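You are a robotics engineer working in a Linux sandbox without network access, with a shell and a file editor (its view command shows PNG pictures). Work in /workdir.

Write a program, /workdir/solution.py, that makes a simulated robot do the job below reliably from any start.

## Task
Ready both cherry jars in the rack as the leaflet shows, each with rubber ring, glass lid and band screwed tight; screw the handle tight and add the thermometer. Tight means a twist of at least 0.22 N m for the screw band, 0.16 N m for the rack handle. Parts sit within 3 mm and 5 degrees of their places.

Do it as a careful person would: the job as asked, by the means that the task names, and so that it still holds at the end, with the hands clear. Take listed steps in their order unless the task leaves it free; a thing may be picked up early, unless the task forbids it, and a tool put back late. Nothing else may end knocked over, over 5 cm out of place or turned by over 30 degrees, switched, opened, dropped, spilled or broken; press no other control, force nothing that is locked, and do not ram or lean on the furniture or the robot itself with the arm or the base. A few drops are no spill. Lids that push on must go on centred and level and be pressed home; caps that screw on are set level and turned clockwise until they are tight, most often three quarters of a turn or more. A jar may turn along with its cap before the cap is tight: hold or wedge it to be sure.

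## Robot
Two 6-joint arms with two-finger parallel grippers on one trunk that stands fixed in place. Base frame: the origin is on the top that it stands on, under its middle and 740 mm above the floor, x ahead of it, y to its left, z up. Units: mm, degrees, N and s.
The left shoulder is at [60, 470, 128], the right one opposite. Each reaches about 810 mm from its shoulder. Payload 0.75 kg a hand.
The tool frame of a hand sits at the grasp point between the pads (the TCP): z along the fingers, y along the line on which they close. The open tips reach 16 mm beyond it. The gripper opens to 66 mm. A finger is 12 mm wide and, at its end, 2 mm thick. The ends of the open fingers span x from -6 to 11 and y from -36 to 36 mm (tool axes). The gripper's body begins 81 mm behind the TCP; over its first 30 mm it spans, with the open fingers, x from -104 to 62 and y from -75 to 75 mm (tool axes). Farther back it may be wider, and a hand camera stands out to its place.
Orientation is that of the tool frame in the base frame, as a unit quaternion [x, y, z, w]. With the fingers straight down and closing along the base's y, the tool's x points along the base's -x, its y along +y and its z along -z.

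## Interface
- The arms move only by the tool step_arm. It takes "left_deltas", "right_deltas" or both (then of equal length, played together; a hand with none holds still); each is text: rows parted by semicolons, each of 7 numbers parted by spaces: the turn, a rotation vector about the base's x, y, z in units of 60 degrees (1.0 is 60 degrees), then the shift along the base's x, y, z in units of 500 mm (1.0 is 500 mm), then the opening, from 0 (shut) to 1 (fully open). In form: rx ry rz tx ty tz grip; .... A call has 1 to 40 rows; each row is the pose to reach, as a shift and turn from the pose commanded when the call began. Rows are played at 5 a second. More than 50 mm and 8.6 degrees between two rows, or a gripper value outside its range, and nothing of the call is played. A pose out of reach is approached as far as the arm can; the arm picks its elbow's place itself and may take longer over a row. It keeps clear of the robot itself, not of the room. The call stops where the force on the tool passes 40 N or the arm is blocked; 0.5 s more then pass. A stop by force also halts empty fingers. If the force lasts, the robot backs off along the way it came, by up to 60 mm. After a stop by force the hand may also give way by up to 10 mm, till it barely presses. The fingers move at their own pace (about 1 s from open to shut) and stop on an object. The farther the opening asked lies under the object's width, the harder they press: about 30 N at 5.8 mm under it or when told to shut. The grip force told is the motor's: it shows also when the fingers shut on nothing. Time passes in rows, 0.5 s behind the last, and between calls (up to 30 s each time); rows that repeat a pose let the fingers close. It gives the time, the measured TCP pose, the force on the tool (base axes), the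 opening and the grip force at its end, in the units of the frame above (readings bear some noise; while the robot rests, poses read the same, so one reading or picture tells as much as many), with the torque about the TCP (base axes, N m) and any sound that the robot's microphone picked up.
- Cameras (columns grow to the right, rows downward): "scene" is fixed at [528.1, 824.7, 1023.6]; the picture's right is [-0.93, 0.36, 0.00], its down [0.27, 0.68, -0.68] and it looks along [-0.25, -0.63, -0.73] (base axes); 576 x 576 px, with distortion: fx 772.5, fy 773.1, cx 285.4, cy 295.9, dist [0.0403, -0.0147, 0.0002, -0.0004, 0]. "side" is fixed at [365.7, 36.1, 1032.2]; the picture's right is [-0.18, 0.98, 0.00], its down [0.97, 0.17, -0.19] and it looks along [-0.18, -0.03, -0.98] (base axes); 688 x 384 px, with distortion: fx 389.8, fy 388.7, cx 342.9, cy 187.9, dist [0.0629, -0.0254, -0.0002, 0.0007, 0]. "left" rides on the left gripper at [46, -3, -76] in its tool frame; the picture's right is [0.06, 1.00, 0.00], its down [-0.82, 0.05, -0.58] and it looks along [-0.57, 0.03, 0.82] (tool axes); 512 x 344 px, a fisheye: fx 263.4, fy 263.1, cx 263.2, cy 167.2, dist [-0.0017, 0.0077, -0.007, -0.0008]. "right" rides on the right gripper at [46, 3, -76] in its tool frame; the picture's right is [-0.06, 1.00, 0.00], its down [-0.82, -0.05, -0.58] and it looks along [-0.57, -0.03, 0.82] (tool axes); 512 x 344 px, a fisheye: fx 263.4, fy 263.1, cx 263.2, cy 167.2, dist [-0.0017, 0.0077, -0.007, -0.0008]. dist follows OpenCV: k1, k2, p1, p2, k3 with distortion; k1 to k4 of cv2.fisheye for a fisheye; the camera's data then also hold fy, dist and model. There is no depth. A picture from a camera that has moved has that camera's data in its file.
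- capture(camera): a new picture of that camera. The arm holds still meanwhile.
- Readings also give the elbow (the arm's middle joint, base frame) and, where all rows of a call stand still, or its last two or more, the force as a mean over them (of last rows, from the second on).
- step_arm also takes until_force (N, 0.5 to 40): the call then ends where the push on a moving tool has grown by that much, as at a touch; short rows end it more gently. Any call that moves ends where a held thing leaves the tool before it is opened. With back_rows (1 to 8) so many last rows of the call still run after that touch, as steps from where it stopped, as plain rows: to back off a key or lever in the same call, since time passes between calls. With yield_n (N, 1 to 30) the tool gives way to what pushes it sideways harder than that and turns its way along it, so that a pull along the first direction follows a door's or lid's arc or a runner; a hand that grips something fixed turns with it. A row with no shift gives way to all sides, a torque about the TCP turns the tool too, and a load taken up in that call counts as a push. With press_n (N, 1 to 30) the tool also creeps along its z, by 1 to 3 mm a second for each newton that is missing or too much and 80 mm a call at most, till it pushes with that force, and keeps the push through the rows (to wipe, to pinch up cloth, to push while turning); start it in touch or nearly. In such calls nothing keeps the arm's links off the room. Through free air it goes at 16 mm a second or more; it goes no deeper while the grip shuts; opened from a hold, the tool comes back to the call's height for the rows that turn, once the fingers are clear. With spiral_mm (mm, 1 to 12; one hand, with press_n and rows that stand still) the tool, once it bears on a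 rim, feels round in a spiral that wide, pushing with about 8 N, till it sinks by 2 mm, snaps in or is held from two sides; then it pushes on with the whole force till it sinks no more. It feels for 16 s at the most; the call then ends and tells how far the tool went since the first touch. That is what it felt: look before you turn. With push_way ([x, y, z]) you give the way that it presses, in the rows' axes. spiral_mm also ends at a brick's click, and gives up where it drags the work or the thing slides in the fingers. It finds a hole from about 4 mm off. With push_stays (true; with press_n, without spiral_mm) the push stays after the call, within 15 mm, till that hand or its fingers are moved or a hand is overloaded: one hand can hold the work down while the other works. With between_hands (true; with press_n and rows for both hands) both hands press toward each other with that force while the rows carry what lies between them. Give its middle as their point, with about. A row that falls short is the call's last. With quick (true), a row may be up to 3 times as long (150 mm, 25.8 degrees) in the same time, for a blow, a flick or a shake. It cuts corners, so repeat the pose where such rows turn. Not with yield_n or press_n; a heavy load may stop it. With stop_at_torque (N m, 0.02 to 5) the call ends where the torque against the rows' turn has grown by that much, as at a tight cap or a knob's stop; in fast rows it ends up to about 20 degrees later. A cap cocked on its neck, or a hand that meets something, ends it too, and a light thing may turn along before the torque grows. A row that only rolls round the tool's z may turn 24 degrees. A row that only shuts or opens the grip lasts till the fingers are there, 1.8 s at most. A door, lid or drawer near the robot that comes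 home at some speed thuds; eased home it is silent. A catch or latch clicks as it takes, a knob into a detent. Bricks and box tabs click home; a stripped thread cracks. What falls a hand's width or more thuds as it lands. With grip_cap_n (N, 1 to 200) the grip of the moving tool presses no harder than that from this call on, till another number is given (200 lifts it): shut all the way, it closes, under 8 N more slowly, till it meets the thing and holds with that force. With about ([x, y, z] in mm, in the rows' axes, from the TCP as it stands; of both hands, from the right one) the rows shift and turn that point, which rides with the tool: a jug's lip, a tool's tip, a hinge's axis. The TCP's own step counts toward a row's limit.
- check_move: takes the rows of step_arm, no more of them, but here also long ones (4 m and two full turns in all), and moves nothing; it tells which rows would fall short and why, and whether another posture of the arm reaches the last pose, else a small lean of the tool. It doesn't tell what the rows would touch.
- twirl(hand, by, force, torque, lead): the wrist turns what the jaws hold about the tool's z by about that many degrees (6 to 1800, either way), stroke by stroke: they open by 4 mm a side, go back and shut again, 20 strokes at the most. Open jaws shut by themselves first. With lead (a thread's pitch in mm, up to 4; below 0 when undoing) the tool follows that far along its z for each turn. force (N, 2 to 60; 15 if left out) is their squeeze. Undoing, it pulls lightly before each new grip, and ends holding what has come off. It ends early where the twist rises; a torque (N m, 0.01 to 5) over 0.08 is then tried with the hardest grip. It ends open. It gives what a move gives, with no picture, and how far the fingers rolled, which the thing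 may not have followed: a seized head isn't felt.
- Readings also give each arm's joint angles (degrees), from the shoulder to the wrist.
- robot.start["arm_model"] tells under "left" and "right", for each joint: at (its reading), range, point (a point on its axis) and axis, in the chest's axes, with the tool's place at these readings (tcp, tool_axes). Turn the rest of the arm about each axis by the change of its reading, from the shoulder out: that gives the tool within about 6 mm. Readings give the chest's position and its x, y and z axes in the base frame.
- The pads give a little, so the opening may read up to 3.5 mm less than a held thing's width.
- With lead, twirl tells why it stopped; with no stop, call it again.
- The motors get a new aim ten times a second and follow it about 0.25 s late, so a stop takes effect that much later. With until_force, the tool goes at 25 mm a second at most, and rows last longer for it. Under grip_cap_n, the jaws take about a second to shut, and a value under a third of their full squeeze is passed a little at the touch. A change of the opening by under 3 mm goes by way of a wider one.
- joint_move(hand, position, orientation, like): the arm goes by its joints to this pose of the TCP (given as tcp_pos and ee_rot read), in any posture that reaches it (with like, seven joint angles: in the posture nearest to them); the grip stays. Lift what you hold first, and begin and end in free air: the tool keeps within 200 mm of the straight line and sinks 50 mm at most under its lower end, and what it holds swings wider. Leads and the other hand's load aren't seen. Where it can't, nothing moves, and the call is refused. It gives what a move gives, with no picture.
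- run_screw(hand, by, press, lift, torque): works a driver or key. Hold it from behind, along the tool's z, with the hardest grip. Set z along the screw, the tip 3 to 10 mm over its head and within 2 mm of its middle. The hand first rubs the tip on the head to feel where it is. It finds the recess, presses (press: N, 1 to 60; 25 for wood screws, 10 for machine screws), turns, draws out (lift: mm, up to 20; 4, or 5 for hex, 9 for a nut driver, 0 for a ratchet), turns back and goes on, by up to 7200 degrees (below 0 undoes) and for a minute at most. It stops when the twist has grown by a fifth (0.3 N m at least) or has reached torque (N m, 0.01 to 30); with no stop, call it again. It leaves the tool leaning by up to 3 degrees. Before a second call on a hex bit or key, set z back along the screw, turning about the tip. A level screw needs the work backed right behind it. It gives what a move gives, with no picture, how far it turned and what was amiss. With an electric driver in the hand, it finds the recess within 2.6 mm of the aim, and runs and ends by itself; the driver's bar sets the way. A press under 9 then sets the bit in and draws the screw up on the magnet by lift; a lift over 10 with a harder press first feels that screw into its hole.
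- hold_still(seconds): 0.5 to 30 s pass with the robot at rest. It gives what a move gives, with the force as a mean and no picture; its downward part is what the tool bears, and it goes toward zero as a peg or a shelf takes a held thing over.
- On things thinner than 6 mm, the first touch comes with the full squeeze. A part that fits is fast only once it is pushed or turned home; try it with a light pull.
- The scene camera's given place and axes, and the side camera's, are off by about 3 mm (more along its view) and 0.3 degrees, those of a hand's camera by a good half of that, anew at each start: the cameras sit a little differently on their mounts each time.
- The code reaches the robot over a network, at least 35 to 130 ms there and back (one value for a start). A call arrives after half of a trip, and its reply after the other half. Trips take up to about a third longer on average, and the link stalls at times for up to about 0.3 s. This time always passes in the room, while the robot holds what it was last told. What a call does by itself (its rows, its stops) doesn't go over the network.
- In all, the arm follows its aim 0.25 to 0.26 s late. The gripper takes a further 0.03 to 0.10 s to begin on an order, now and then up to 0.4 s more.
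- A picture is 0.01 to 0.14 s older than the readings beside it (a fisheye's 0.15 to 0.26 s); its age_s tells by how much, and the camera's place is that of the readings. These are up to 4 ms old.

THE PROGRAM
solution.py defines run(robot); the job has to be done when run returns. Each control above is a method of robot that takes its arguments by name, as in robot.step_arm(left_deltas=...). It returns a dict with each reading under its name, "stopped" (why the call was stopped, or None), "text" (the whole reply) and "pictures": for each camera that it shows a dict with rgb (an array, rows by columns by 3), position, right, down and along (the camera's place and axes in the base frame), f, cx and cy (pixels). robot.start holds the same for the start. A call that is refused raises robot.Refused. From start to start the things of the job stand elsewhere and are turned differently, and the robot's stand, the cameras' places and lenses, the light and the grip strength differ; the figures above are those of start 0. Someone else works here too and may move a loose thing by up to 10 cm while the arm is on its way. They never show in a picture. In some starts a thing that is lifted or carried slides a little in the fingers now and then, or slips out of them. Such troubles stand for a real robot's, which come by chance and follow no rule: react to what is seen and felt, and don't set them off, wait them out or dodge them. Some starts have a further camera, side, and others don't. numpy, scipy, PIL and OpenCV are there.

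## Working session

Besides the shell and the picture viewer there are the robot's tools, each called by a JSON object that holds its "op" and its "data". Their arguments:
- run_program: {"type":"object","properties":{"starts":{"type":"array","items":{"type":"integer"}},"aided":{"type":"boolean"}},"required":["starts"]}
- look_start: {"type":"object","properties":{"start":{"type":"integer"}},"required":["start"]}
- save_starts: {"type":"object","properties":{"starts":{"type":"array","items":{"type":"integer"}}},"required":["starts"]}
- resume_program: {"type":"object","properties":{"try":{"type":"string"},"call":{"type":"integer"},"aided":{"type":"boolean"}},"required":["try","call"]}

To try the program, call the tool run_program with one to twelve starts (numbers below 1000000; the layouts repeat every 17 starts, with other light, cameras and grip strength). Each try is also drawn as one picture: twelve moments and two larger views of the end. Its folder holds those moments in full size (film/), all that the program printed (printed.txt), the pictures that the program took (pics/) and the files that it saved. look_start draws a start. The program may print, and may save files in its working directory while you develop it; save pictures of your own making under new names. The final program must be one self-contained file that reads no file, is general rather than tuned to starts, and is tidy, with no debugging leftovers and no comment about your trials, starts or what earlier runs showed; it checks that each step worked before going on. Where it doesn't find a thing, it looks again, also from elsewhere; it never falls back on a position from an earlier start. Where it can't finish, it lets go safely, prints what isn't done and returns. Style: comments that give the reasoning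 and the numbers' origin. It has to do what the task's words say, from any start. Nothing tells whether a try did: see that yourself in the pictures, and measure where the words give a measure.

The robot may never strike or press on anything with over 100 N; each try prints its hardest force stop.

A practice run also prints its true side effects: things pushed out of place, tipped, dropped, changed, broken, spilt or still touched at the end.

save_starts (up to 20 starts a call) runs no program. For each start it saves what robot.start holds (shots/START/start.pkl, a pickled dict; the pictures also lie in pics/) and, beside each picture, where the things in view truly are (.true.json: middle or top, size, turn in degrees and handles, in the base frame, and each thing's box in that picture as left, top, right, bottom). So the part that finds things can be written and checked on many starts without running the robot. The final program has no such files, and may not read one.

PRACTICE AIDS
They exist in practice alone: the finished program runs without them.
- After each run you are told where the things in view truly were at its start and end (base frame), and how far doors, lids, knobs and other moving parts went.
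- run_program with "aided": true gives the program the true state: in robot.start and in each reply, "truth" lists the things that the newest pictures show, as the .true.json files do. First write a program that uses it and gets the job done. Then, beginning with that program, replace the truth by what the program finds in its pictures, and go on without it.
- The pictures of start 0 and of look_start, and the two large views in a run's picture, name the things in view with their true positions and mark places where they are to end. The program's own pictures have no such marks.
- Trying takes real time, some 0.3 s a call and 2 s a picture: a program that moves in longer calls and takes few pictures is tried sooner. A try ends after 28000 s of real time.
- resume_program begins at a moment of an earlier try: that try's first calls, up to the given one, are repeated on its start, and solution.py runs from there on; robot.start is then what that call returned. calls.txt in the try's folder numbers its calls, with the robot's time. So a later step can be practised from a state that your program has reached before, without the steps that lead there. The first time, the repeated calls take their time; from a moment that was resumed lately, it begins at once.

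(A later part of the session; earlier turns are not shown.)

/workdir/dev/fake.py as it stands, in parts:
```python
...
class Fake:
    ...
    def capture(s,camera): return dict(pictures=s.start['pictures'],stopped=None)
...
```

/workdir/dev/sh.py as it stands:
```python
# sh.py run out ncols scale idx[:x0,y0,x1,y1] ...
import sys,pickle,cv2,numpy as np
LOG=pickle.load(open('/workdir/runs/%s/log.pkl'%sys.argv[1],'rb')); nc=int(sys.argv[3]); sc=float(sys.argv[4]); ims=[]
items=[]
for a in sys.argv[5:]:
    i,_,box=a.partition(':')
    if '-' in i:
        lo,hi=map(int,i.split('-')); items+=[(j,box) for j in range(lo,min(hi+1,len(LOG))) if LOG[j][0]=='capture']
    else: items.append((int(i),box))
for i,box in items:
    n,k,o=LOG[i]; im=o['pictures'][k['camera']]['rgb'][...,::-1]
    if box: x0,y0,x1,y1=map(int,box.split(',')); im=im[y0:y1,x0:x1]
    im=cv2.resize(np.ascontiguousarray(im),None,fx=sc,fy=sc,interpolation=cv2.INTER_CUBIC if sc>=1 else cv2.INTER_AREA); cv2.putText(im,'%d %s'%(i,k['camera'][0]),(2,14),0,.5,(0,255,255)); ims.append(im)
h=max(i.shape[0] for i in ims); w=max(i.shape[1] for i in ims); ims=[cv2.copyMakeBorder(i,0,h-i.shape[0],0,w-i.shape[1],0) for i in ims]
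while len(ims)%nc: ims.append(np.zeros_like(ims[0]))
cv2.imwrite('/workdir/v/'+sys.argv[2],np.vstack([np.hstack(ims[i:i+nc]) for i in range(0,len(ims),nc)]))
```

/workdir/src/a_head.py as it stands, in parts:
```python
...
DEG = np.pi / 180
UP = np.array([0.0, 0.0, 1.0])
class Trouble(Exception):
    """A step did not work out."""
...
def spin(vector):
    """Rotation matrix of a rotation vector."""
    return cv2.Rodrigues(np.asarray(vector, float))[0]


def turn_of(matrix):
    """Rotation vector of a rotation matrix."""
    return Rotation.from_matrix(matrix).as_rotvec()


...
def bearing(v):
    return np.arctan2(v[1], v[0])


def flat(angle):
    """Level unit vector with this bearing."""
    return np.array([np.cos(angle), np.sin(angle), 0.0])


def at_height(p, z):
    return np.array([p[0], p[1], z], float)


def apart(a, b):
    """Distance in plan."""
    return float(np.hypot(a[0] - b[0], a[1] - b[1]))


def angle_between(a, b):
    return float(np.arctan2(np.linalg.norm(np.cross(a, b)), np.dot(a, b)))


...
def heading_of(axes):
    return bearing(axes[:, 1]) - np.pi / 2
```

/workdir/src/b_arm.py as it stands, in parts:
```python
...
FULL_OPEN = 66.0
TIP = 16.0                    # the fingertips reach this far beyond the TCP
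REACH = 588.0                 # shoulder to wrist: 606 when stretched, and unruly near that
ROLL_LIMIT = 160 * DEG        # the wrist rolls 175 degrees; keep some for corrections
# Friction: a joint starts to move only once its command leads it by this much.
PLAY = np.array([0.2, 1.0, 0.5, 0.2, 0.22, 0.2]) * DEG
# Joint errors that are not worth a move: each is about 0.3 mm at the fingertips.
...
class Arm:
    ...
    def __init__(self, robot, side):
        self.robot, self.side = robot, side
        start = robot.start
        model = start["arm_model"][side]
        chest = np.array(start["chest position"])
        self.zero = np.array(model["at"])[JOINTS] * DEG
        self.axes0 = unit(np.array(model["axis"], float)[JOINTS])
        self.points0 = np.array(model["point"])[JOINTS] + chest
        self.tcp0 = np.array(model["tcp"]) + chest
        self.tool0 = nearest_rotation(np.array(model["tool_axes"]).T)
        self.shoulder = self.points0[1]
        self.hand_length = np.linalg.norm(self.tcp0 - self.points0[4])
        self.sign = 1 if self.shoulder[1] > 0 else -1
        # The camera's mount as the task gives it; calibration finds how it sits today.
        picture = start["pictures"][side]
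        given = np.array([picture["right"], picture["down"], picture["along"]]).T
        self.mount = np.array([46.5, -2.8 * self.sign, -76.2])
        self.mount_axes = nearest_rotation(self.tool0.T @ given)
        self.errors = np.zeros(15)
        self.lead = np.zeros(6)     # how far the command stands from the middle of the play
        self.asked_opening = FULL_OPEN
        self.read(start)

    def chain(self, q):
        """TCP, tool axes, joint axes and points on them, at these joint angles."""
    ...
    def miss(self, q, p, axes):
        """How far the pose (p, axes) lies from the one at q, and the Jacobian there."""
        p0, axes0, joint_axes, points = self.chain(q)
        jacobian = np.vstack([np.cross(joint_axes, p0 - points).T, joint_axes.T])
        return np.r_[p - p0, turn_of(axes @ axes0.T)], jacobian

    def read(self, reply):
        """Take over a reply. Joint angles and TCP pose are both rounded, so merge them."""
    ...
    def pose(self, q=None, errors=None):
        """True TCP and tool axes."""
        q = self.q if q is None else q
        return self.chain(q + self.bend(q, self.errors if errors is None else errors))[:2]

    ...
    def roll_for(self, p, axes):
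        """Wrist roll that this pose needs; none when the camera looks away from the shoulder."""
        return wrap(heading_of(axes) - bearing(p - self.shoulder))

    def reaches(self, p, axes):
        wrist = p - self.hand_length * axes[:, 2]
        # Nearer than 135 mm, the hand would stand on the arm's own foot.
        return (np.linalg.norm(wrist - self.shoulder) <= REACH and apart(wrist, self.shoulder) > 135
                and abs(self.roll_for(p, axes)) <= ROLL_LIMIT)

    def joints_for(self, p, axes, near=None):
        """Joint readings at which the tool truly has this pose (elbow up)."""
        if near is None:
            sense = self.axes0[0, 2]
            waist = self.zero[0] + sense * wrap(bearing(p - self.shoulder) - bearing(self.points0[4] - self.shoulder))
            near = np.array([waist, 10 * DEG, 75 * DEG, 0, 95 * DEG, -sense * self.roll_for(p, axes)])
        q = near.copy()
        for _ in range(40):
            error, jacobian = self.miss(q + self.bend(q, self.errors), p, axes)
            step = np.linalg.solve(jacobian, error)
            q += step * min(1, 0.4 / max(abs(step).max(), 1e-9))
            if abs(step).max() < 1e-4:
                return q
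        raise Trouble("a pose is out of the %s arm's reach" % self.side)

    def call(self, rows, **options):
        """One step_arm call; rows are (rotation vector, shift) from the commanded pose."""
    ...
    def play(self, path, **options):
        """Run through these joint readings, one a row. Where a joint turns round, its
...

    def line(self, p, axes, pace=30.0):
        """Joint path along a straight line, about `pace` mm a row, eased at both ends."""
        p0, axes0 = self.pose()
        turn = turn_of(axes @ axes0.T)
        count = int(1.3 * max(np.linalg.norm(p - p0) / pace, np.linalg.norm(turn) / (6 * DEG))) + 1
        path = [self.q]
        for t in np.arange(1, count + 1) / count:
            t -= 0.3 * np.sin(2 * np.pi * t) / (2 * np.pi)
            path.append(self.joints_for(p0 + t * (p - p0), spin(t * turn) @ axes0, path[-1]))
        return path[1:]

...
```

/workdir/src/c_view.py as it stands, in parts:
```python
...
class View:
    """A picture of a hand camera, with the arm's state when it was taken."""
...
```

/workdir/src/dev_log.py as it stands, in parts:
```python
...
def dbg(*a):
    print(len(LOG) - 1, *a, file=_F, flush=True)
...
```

View /workdir/v/lay.png

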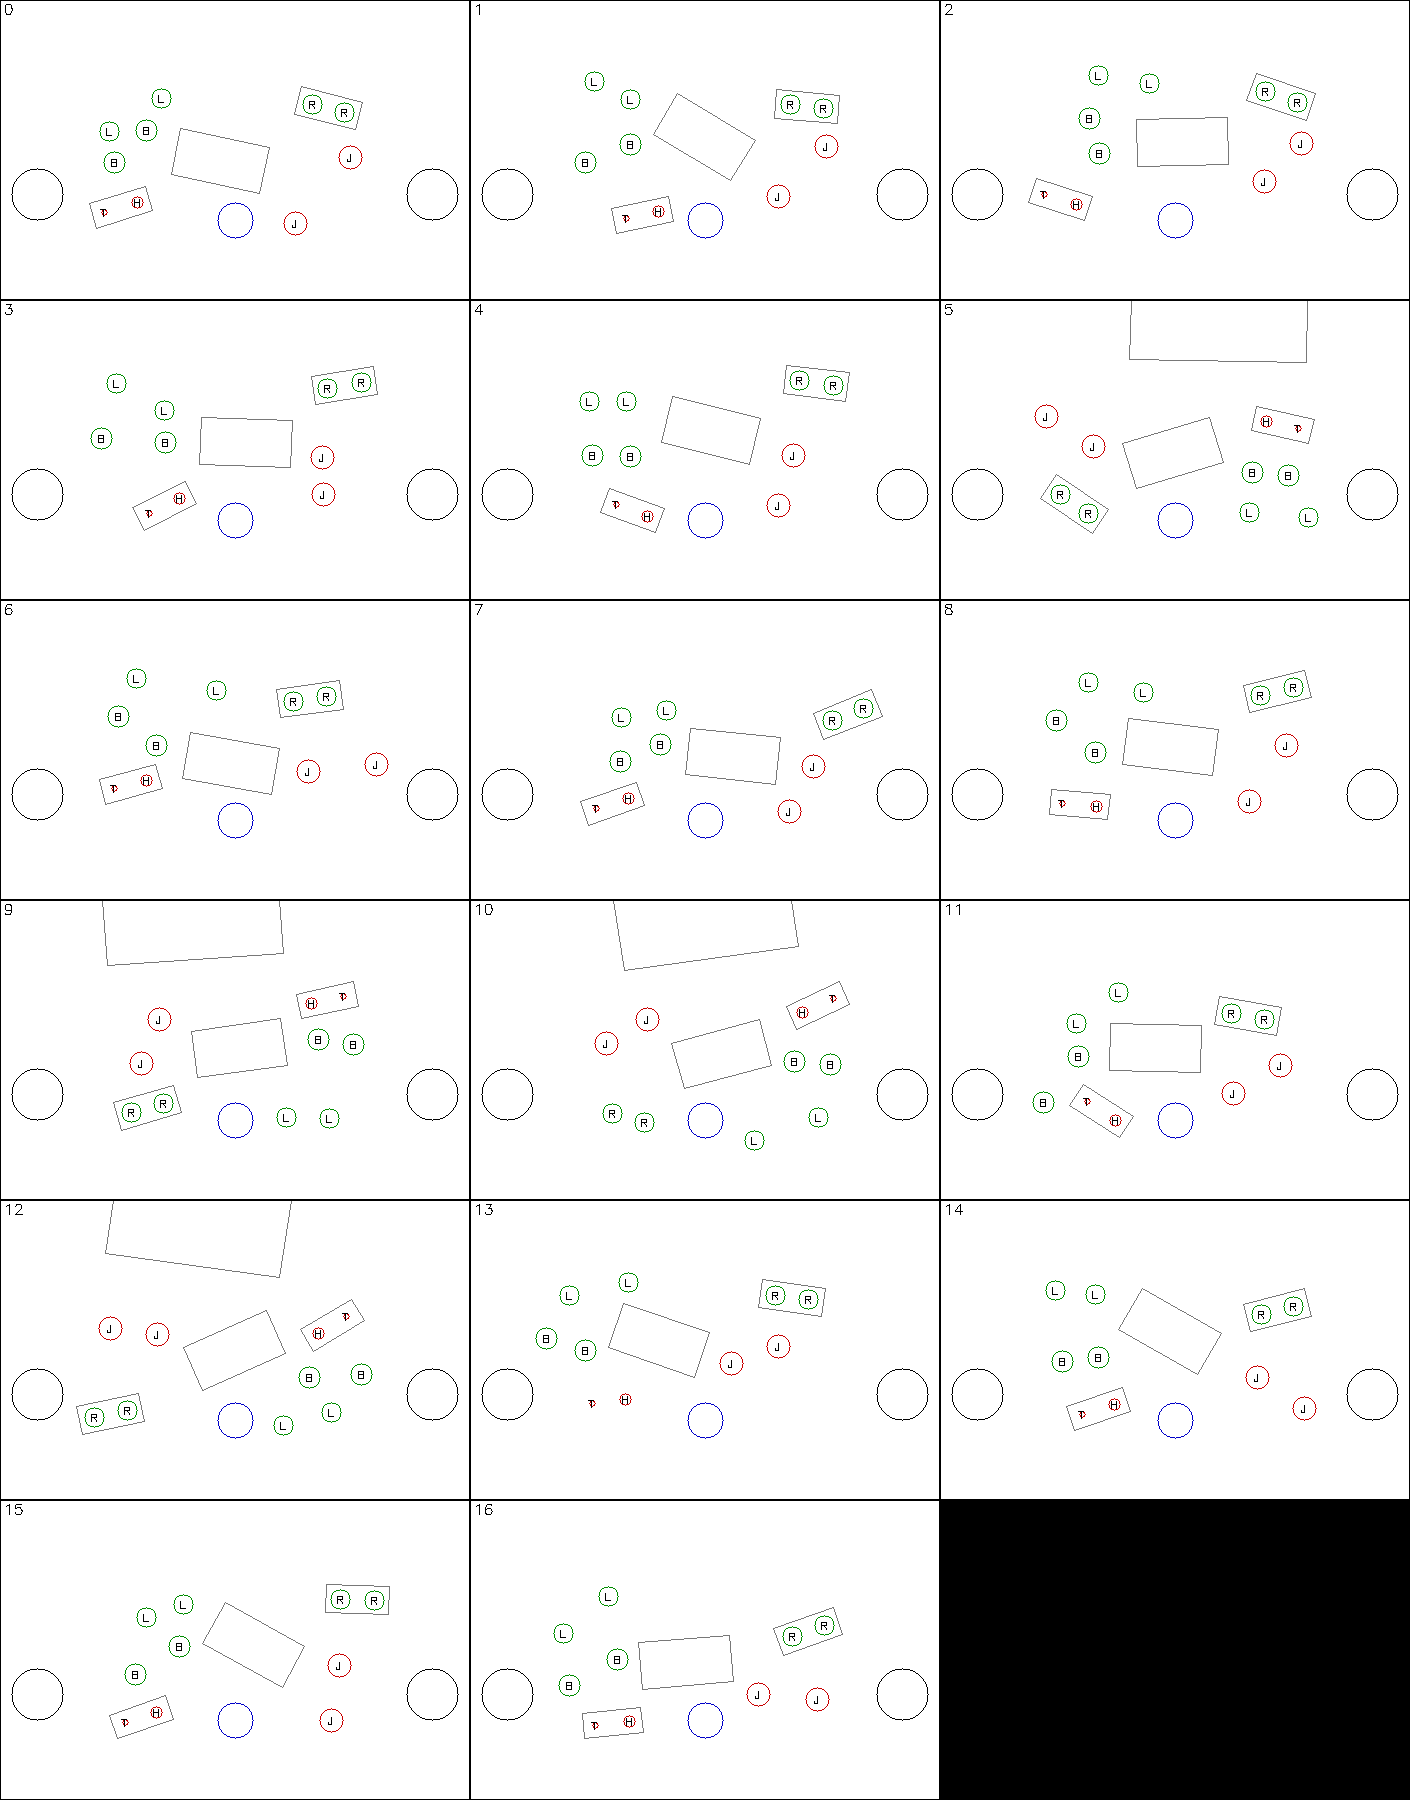

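```bash
cd /workdir && python3 - <<'E'
import re
s=open('src/b_arm.py').read()
s=s.replace("PLAY = np.array([0.2, 1.0, 0.5, 0.2, 0.22, 0.2]) * DEG","PLAY = np.array([0.14, 0.8, 0.38, 0.14, 0.17, 0.14]) * DEG")
s=s.replace('''REACH = 588.0                 # shoulder to wrist: 606 when stretched, and unruly near that
''','''STRETCHED = 606.0             # shoulder to wrist, two links of equal length
REACH = 590.0                 # the arm gets unruly beyond this
''')
s=s.replace('''        self.asked_opening = FULL_OPEN
        self.read(start)
''','''        self.asked_opening = FULL_OPEN
        self.load = None            # the part in the fingers, in the tool frame
        self.read(start)
''')
a=s.index("    def reaches("); b=s.index("    def joints_for(")
s=s[:a]+'''    def ceiling(self, p, axes):
        """Greatest height that the TCP reaches over p with these axes."""
        wrist = p - self.hand_length * axes[:, 2]
        rise = np.sqrt(max(REACH ** 2 - apart(wrist, self.shoulder) ** 2, 0))
        return self.shoulder[2] + rise + self.hand_length * axes[2, 2]

    def reaches(self, p, axes):
        to_wrist = p - self.hand_length * axes[:, 2] - self.shoulder
        span, out = np.linalg.norm(to_wrist), np.hypot(*to_wrist[:2])
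        # Nearer than 135 mm, the hand would stand on the arm's own foot.
        if span > REACH + 0.5 or out < 135 or abs(self.roll_for(p, axes)) > ROLL_LIMIT:
            return False
        slope = np.arctan2(to_wrist[2], out) - np.arccos(span / STRETCHED)
        forearm = np.cos(slope) * flat(bearing(to_wrist)) + np.sin(slope) * UP
        # The wrist bends 126 degrees at most, and must not come straight.
        return 15 * DEG < angle_between(forearm, axes[:, 2]) < 120 * DEG

'''+s[b:]
a=s.index("    def line(")
s=s[:a]+'''    def follow(self, poses):
        """Run through these true poses, one a row."""
        path = [self.q]
        for p, axes in poses:
            path.append(self.joints_for(p, axes, path[-1]))
        self.check(self.play(path[1:]))

    def check(self, reply):
        if reply["stopped"]:
            raise Trouble("the %s arm was stopped: %s" % (self.side, reply["stopped"]))

    def go(self, p, axes, pace=25.0):
        """Straight to a pose, about `pace` mm a row. It ends within some 2 mm."""
        p0, axes0 = self.pose()
        turn = turn_of(axes @ axes0.T)
        rows = max(np.linalg.norm(p - p0) / pace, np.linalg.norm(turn) / (6 * DEG))
        self.follow([(p0 + t * (p - p0), spin(t * turn) @ axes0) for t in eased(rows)])

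    def rise(self, by, pace=12.0):
        p, axes = self.pose()
        self.go(at_height(p, max(p[2], min(p[2] + by, self.ceiling(p, axes)))), axes, pace)

    def where(self, point):
        """A point of the tool frame in the base frame."""
        p, axes = self.pose()
        return p + axes @ point

    def nudge(self, shift):
        """Shift the command a little, without regard to friction."""
        before = self.q
        asked = np.linalg.solve(self.miss(before, *self.chain(before)[:2])[1], np.r_[shift, 0, 0, 0])
        reply = self.call([(np.zeros(3), shift)] * 2)
        self.lead = np.clip(self.lead + asked - (self.q - before), -2 * PLAY, 2 * PLAY)
        self.check(reply)

    def lower(self, point, goal, within, slack=0.0, step=3.0):
        """Let a point of the tool down onto `goal` in short steps, steering it to `within` mm
        of the plumb line but leaving `slack` mm alone. False if something stops it first."""
        owed = 0.0      # descent that was asked for and has not come; each mm presses with 0.5 N
        for _ in range(40):
            now = self.where(point)
            left, off = now[2] - goal[2], apart(now, goal)
            if left < 0.6 and off < within:
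                return True
            # Come down slowly while still off the line: joints that move are easier to steer.
            down = np.clip(1.2 * left, 0, step if off < within + 0.25 * left else step / 3)
            aside = at_height(goal - now, 0) * 0.8 * max(1 - slack / max(off, 1e-6), 0)
            self.nudge(aside - down * UP)
            # In free air friction swallows up to half of a step.
            owed = max(owed + down - 2.5 * max(now[2] - self.where(point)[2], 0), 0)
            dbg('   lower', self.where(point) - goal, 'owed %.1f' % owed, self.force)
            if owed > 7.5:
                self.nudge(0.6 * owed * UP)
                return False
        return left < 2

    def grip(self, opening, **options):
        self.asked_opening = float(np.clip(opening, 0, FULL_OPEN))
        return self.call([(np.zeros(3), np.zeros(3))] * 2, **options)

    def look(self):
        # The picture is up to 0.26 s older than the readings, so come to rest first.
        self.call([(np.zeros(3), np.zeros(3))] * 3)
        return View(self.robot.capture(camera=self.side)["pictures"][self.side], self)
'''
open('src/b_arm.py','w').write(s)
s=open('src/a_head.py').read()
s=s.replace('''    return bearing(axes[:, 1]) - np.pi / 2
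''','''    return bearing(axes[:, 1]) - np.pi / 2


def lean_of(axes):
    return np.arcsin(axes[:, 2] @ flat(heading_of(axes)))


def eased(rows):
    """Shares of the way done after each row, setting off and ending gently."""
    count = int(1.4 * rows) + 1
    t = np.arange(1, count + 1) / count
    return t - 0.4 * np.sin(2 * np.pi * t) / (2 * np.pi)
''')
open('src/a_head.py','w').write(s)
E
cat runs/005_start2/dev.txt | head -40; python3 dev/sh.py 007_start2 a.png 3 1 0-60
```

```text
4 left [142.67 128.95 248.14] (array([184.46, -12.44,   1.55]), 12)
7 left [204.13  10.3  173.8 ] (array([192.86,  -8.52,   1.57]), 13)
9 left [210.07  -1.18 148.03] (array([192.25, -11.33,   1.55]), 12)
11 left [198.23  46.37 138.43] (array([189.65,  -8.12,   1.58]), 10)
13 left [181.01  12.11 160.04] (array([191.46,  -9.25,   1.57]), 14)
15 left [148.26  35.91 138.43] (array([189.35, -12.9 ,   1.57]), 12)
17 left [156.64  -9.38 148.03] (array([192.39, -13.23,  -1.57]), 14)
19 left [158.65   2.99 173.8 ] (array([190.63, -13.5 ,   1.55]), 12)
19 skip 15 [ 75.3  186.37 228.14]
22 left [167.46 240.51 223.8 ] (array([182.32, -15.06,   1.54]), 7)
22 mount [ 2.25 -0.45 -1.46] rack [187.3  -17.81] 92.24116242254267 [2.33 1.18 2.18 1.29 1.9  1.04 1.16 1.18 3.48]
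26 right [ 154.25 -145.42  248.14] (array([203.05, -28.84,  -1.58]), 11)
29 right [161.16 -32.67 173.8 ] (array([197.51, -25.95,  -1.57]), 14)
31 right [159.42 -20.25 148.03] (array([199.16, -20.73,   1.56]), 14)
33 right [150.05 -65.36 138.43] (array([196.23, -21.49,  -1.56]), 12)
35 right [183.31 -42.27 160.04] (array([198.28, -25.96,  -1.57]), 12)
37 right [199.78 -76.91 138.43] (array([194.15, -11.35,  -1.57]), 7)
39 right [212.66 -29.63 148.03] (array([195.76, -26.5 ,  -1.58]), 11)
41 right [206.46 -40.97 173.8 ] (array([199.39, -25.29,  -1.6 ]), 10)
44 right [ 187.19 -244.62  228.14] None
44 skip -10 [  79.75 -247.38  223.8 ]
44 mount [ 0.12 -1.15 -0.85] rack [188.33 -16.05] 92.39728135050761 [ 2.26  1.22  2.2   1.36  1.95  1.01  1.15  1.16  3.54  0.63  0.99  1.04  0.98  0.31 14.02  0.63  1.1 ]
46 [-0.08  1.15 -1.34  0.98  0.14  2.56 -0.13  0.18  0.42] [ 2.1  -0.42 -2.16] [-0.16  0.07  0.03]
46 [-0.04 -0.11 -0.05  1.83 -1.12 -2.9  -0.01  0.14  0.91] [ 0.16 -0.75 -1.94] [-0.21 -0.15 -0.22]
60 glass lid 85 [[-2.0, 3.5, 0.5], [0.4, -0.4, -0.9], [0.3, 0.0, 0.2]]
70 glass lid 40 [[-1.3, 1.5, 1.1], [0.6, -0.1, -1.2], [-1.4, 0.5, -2.0], [-0.4, 1.9, -2.2], [0.1, -0.8, 1.1], [0.8, -1.0, 2.6], [-1.3, 1.1, 0.3], [0.8, -1.8, 1.1]]
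80 glass lid 26 [[-2.0, 1.1, -0.3], [1.7, -0.5, -1.1], [0.8, -1.7, -0.5], [0.1, 1.5, -0.3], [-2.1, -0.4, -0.7], [3.0, -1.6, 2.6], [-1.3, -1.2, 0.1], [0.2, 2.5, -1.9]]
92 glass lid 85 [[-5.5, 2.8, 1.9], [0.7, 1.4, -1.4], [0.7, -1.6, 0.6], [0.2, 2.3, -0.3], [0.7, -0.9, 0.2], [0.7, -0.5, -0.1], [-0.3, 1.1, -0.9], [-0.6, 0.1, -0.2]]
101 glass lid 40 [[-0.5, 1.5, 0.2], [-0.9, -1.2, -1.1], [1.6, 0.4, -0.1], [-0.4, -1.9, 1.1], [-1.0, 2.1, -0.5], [-0.1, -1.0, 0.8], [0.4, -0.0, -1.0], [-0.2, -0.2, -0.5]]
109 glass lid 26 [[-0.7, 0.4, 0.5], [-0.5, 0.2, -0.8], [-0.3, -0.3, -0.4], [-0.5, -0.1, -2.3], [0.9, 0.2, 0.3], [0.3, -0.3, 0.3], [-0.1, 0.3, -0.4]]
120 bottling thermometer 85 [[0.4, 0.2, 8.5], [-1.3, -0.9, -1.8], [0.5, 0.8, 1.5], [0.2, -1.4, -1.8], [0.3, 1.6, 2.2], [1.3, -1.6, -2.0], [-0.5, 1.0, 1.4], [0.2, -0.5, -1.7]]
130 bottling thermometer 40 [[-0.3, -1.0, -0.6], [0.2, 1.6, 0.5], [-1.0, -0.9, -2.3], [-0.3, 0.7, 1.8], [0.3, -0.4, -0.5], [0.6, 0.9, 1.2], [0.1, -1.3, -2.3], [-0.1, 1.4, 1.1]]
140 bottling thermometer 26 [[0.8, 0.2, 2.9], [-0.6, -0.5, -2.5], [-0.7, 0.2, 2.8], [-0.8, -0.3, -2.5], [-1.0, -0.1, 0.9], [-0.2, -1.1, -1.2], [0.6, 1.0, 2.3], [-0.2, -0.5, -1.5]]
147 bottling thermometer 40 [[-1.1, 0.6, 0.0], [1.0, -1.4, -2.2], [0.1, 1.6, 1.6], [0.7, -1.8, -1.5], [-0.4, 0.1, 1.3], [-0.3, 0.1, -0.3]]
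157 bottling thermometer 50 [[1.0, -1.1, 1.4], [0.2, 0.7, 1.7], [-0.8, -1.3, -1.7], [-0.4, 1.3, 1.0], [0.4, -1.1, -1.3], [-1.2, 1.5, 1.0], [0.8, -1.3, -1.6], [-0.9, 0.8, 1.5]]
168 rack handle 85 [[-1.1, -0.4, -1.5], [0.0, 0.1, 1.9], [0.1, -0.3, -2.0], [0.3, 0.6, 1.9], [-1.1, -0.7, -1.5], [0.7, 0.6, 1.7], [-0.7, 0.9, -2.6], [-0.0, -0.1, 0.9]]
178 rack handle 40 [[-0.7, -0.0, 3.0], [0.9, 0.2, -2.6], [0.5, 0.4, 2.1], [0.1, -0.2, -1.3], [-1.0, 0.9, 1.8], [0.6, -0.5, -2.4], [-0.3, 0.3, 1.2], [0.4, -0.9, -0.9]]
188 rack handle 26 [[0.3, -0.5, -1.7], [-0.7, -0.6, 0.9], [1.0, 0.9, 0.2], [-0.6, 0.6, -1.3], [-0.6, -0.4, 1.8], [-0.0, -0.8, -1.2], [-0.2, 1.1, 1.4], [1.7, -0.9, -1.9]]
198 rack handle 40 [[-1.1, 0.7, 0.8], [0.8, -1.3, -2.3], [-0.9, 0.7, 1.2], [0.2, -0.9, -1.8], [-0.3, 1.0, 1.4], [-0.8, -1.1, -1.9], [-0.4, 0.6, 2.2], [1.0, -0.1, -1.3]]
208 rack handle 50 [[-0.4, -2.1, -2.2], [0.2, 0.3, 2.6], [-0.2, 0.5, -1.5], [0.5, 0.3, 1.7], [-0.2, -0.8, -1.3], [-0.4, 1.1, 1.6], [0.5, -0.1, -2.1], [-0.2, 1.5, 1.4]]
```

View /workdir/v/a.png

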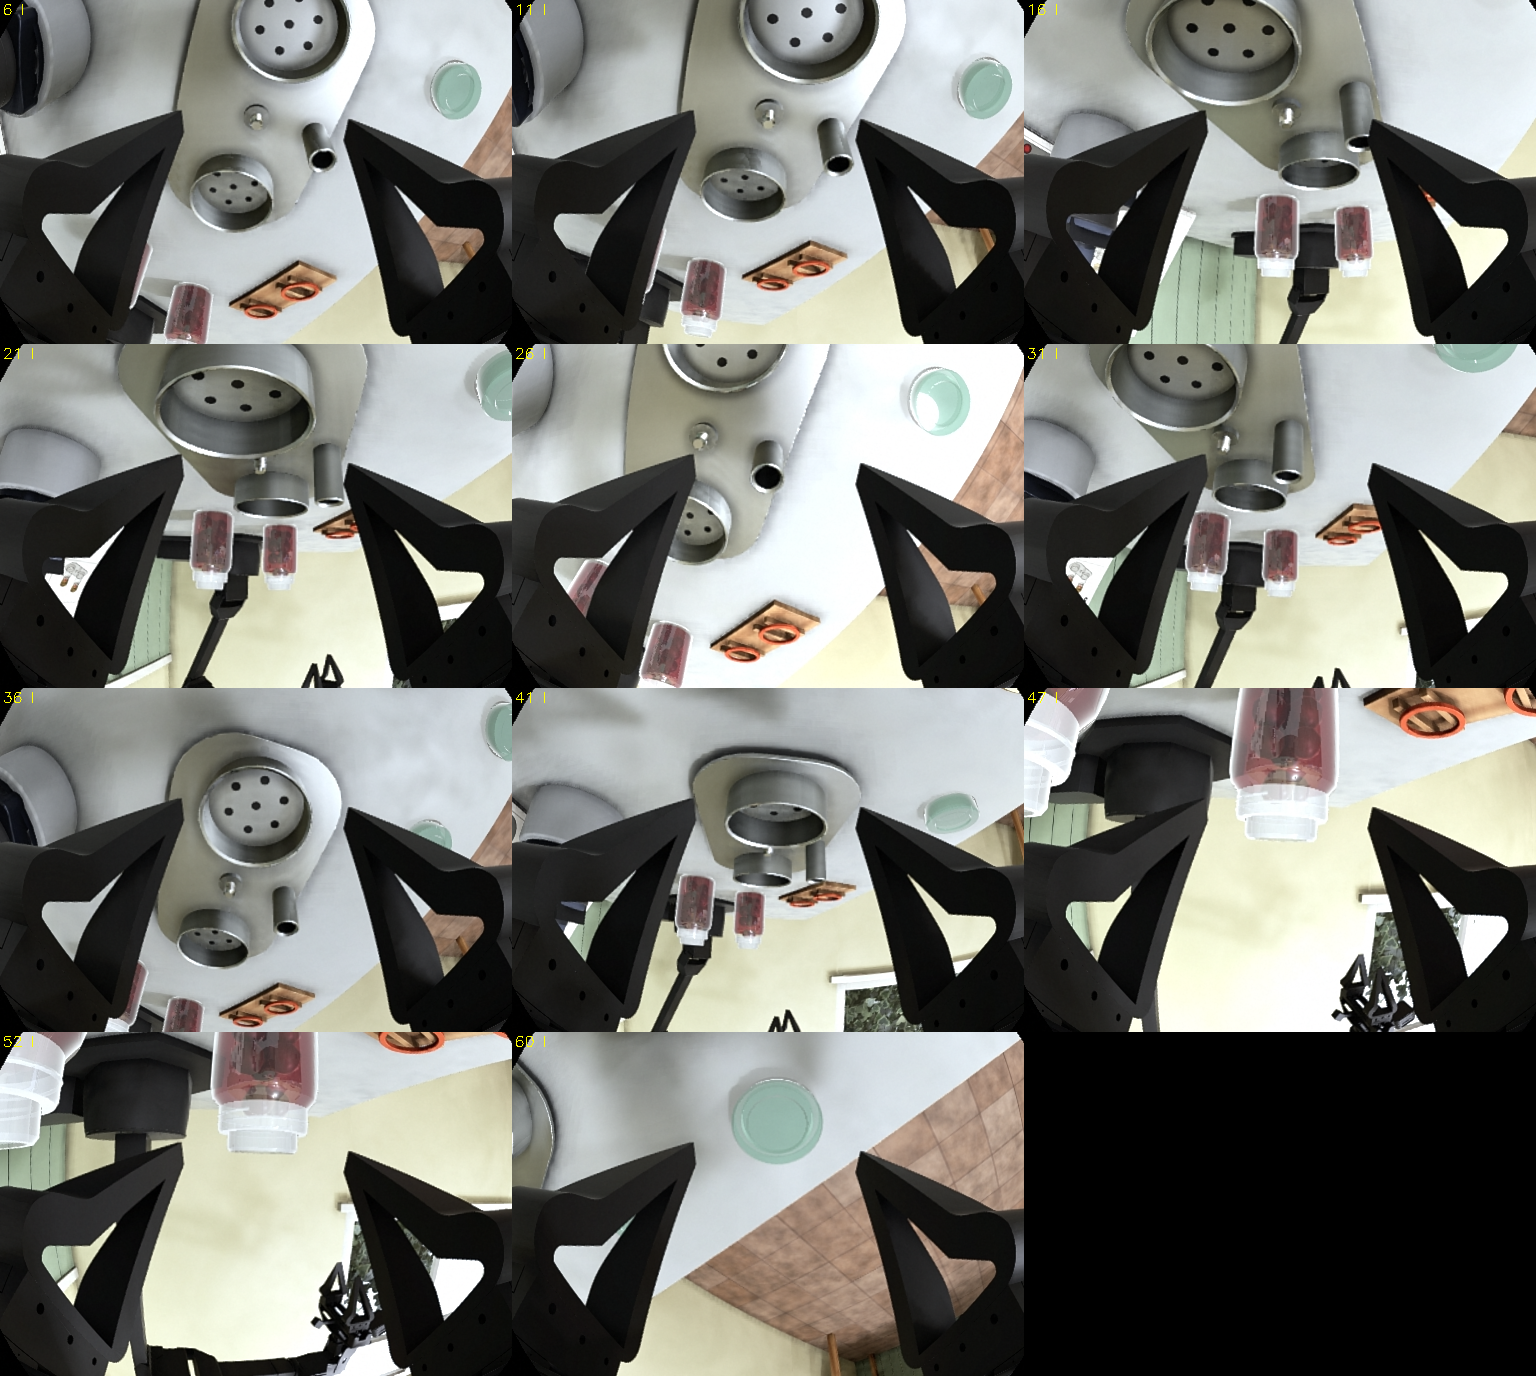

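```bash
cd /workdir && python3 dev/sh.py 007_start2 a.png 3 1 100-200; ls runs/007_start2/film | head -30
```

```text
00_0s.png
01_17s.png
02_39s.png
03_56s.png
04_74s.png
05_99s.png
06_126s.png
07_158s.png
08_186s.png
09_219s.png
10_273s.png
11_304s.png
```

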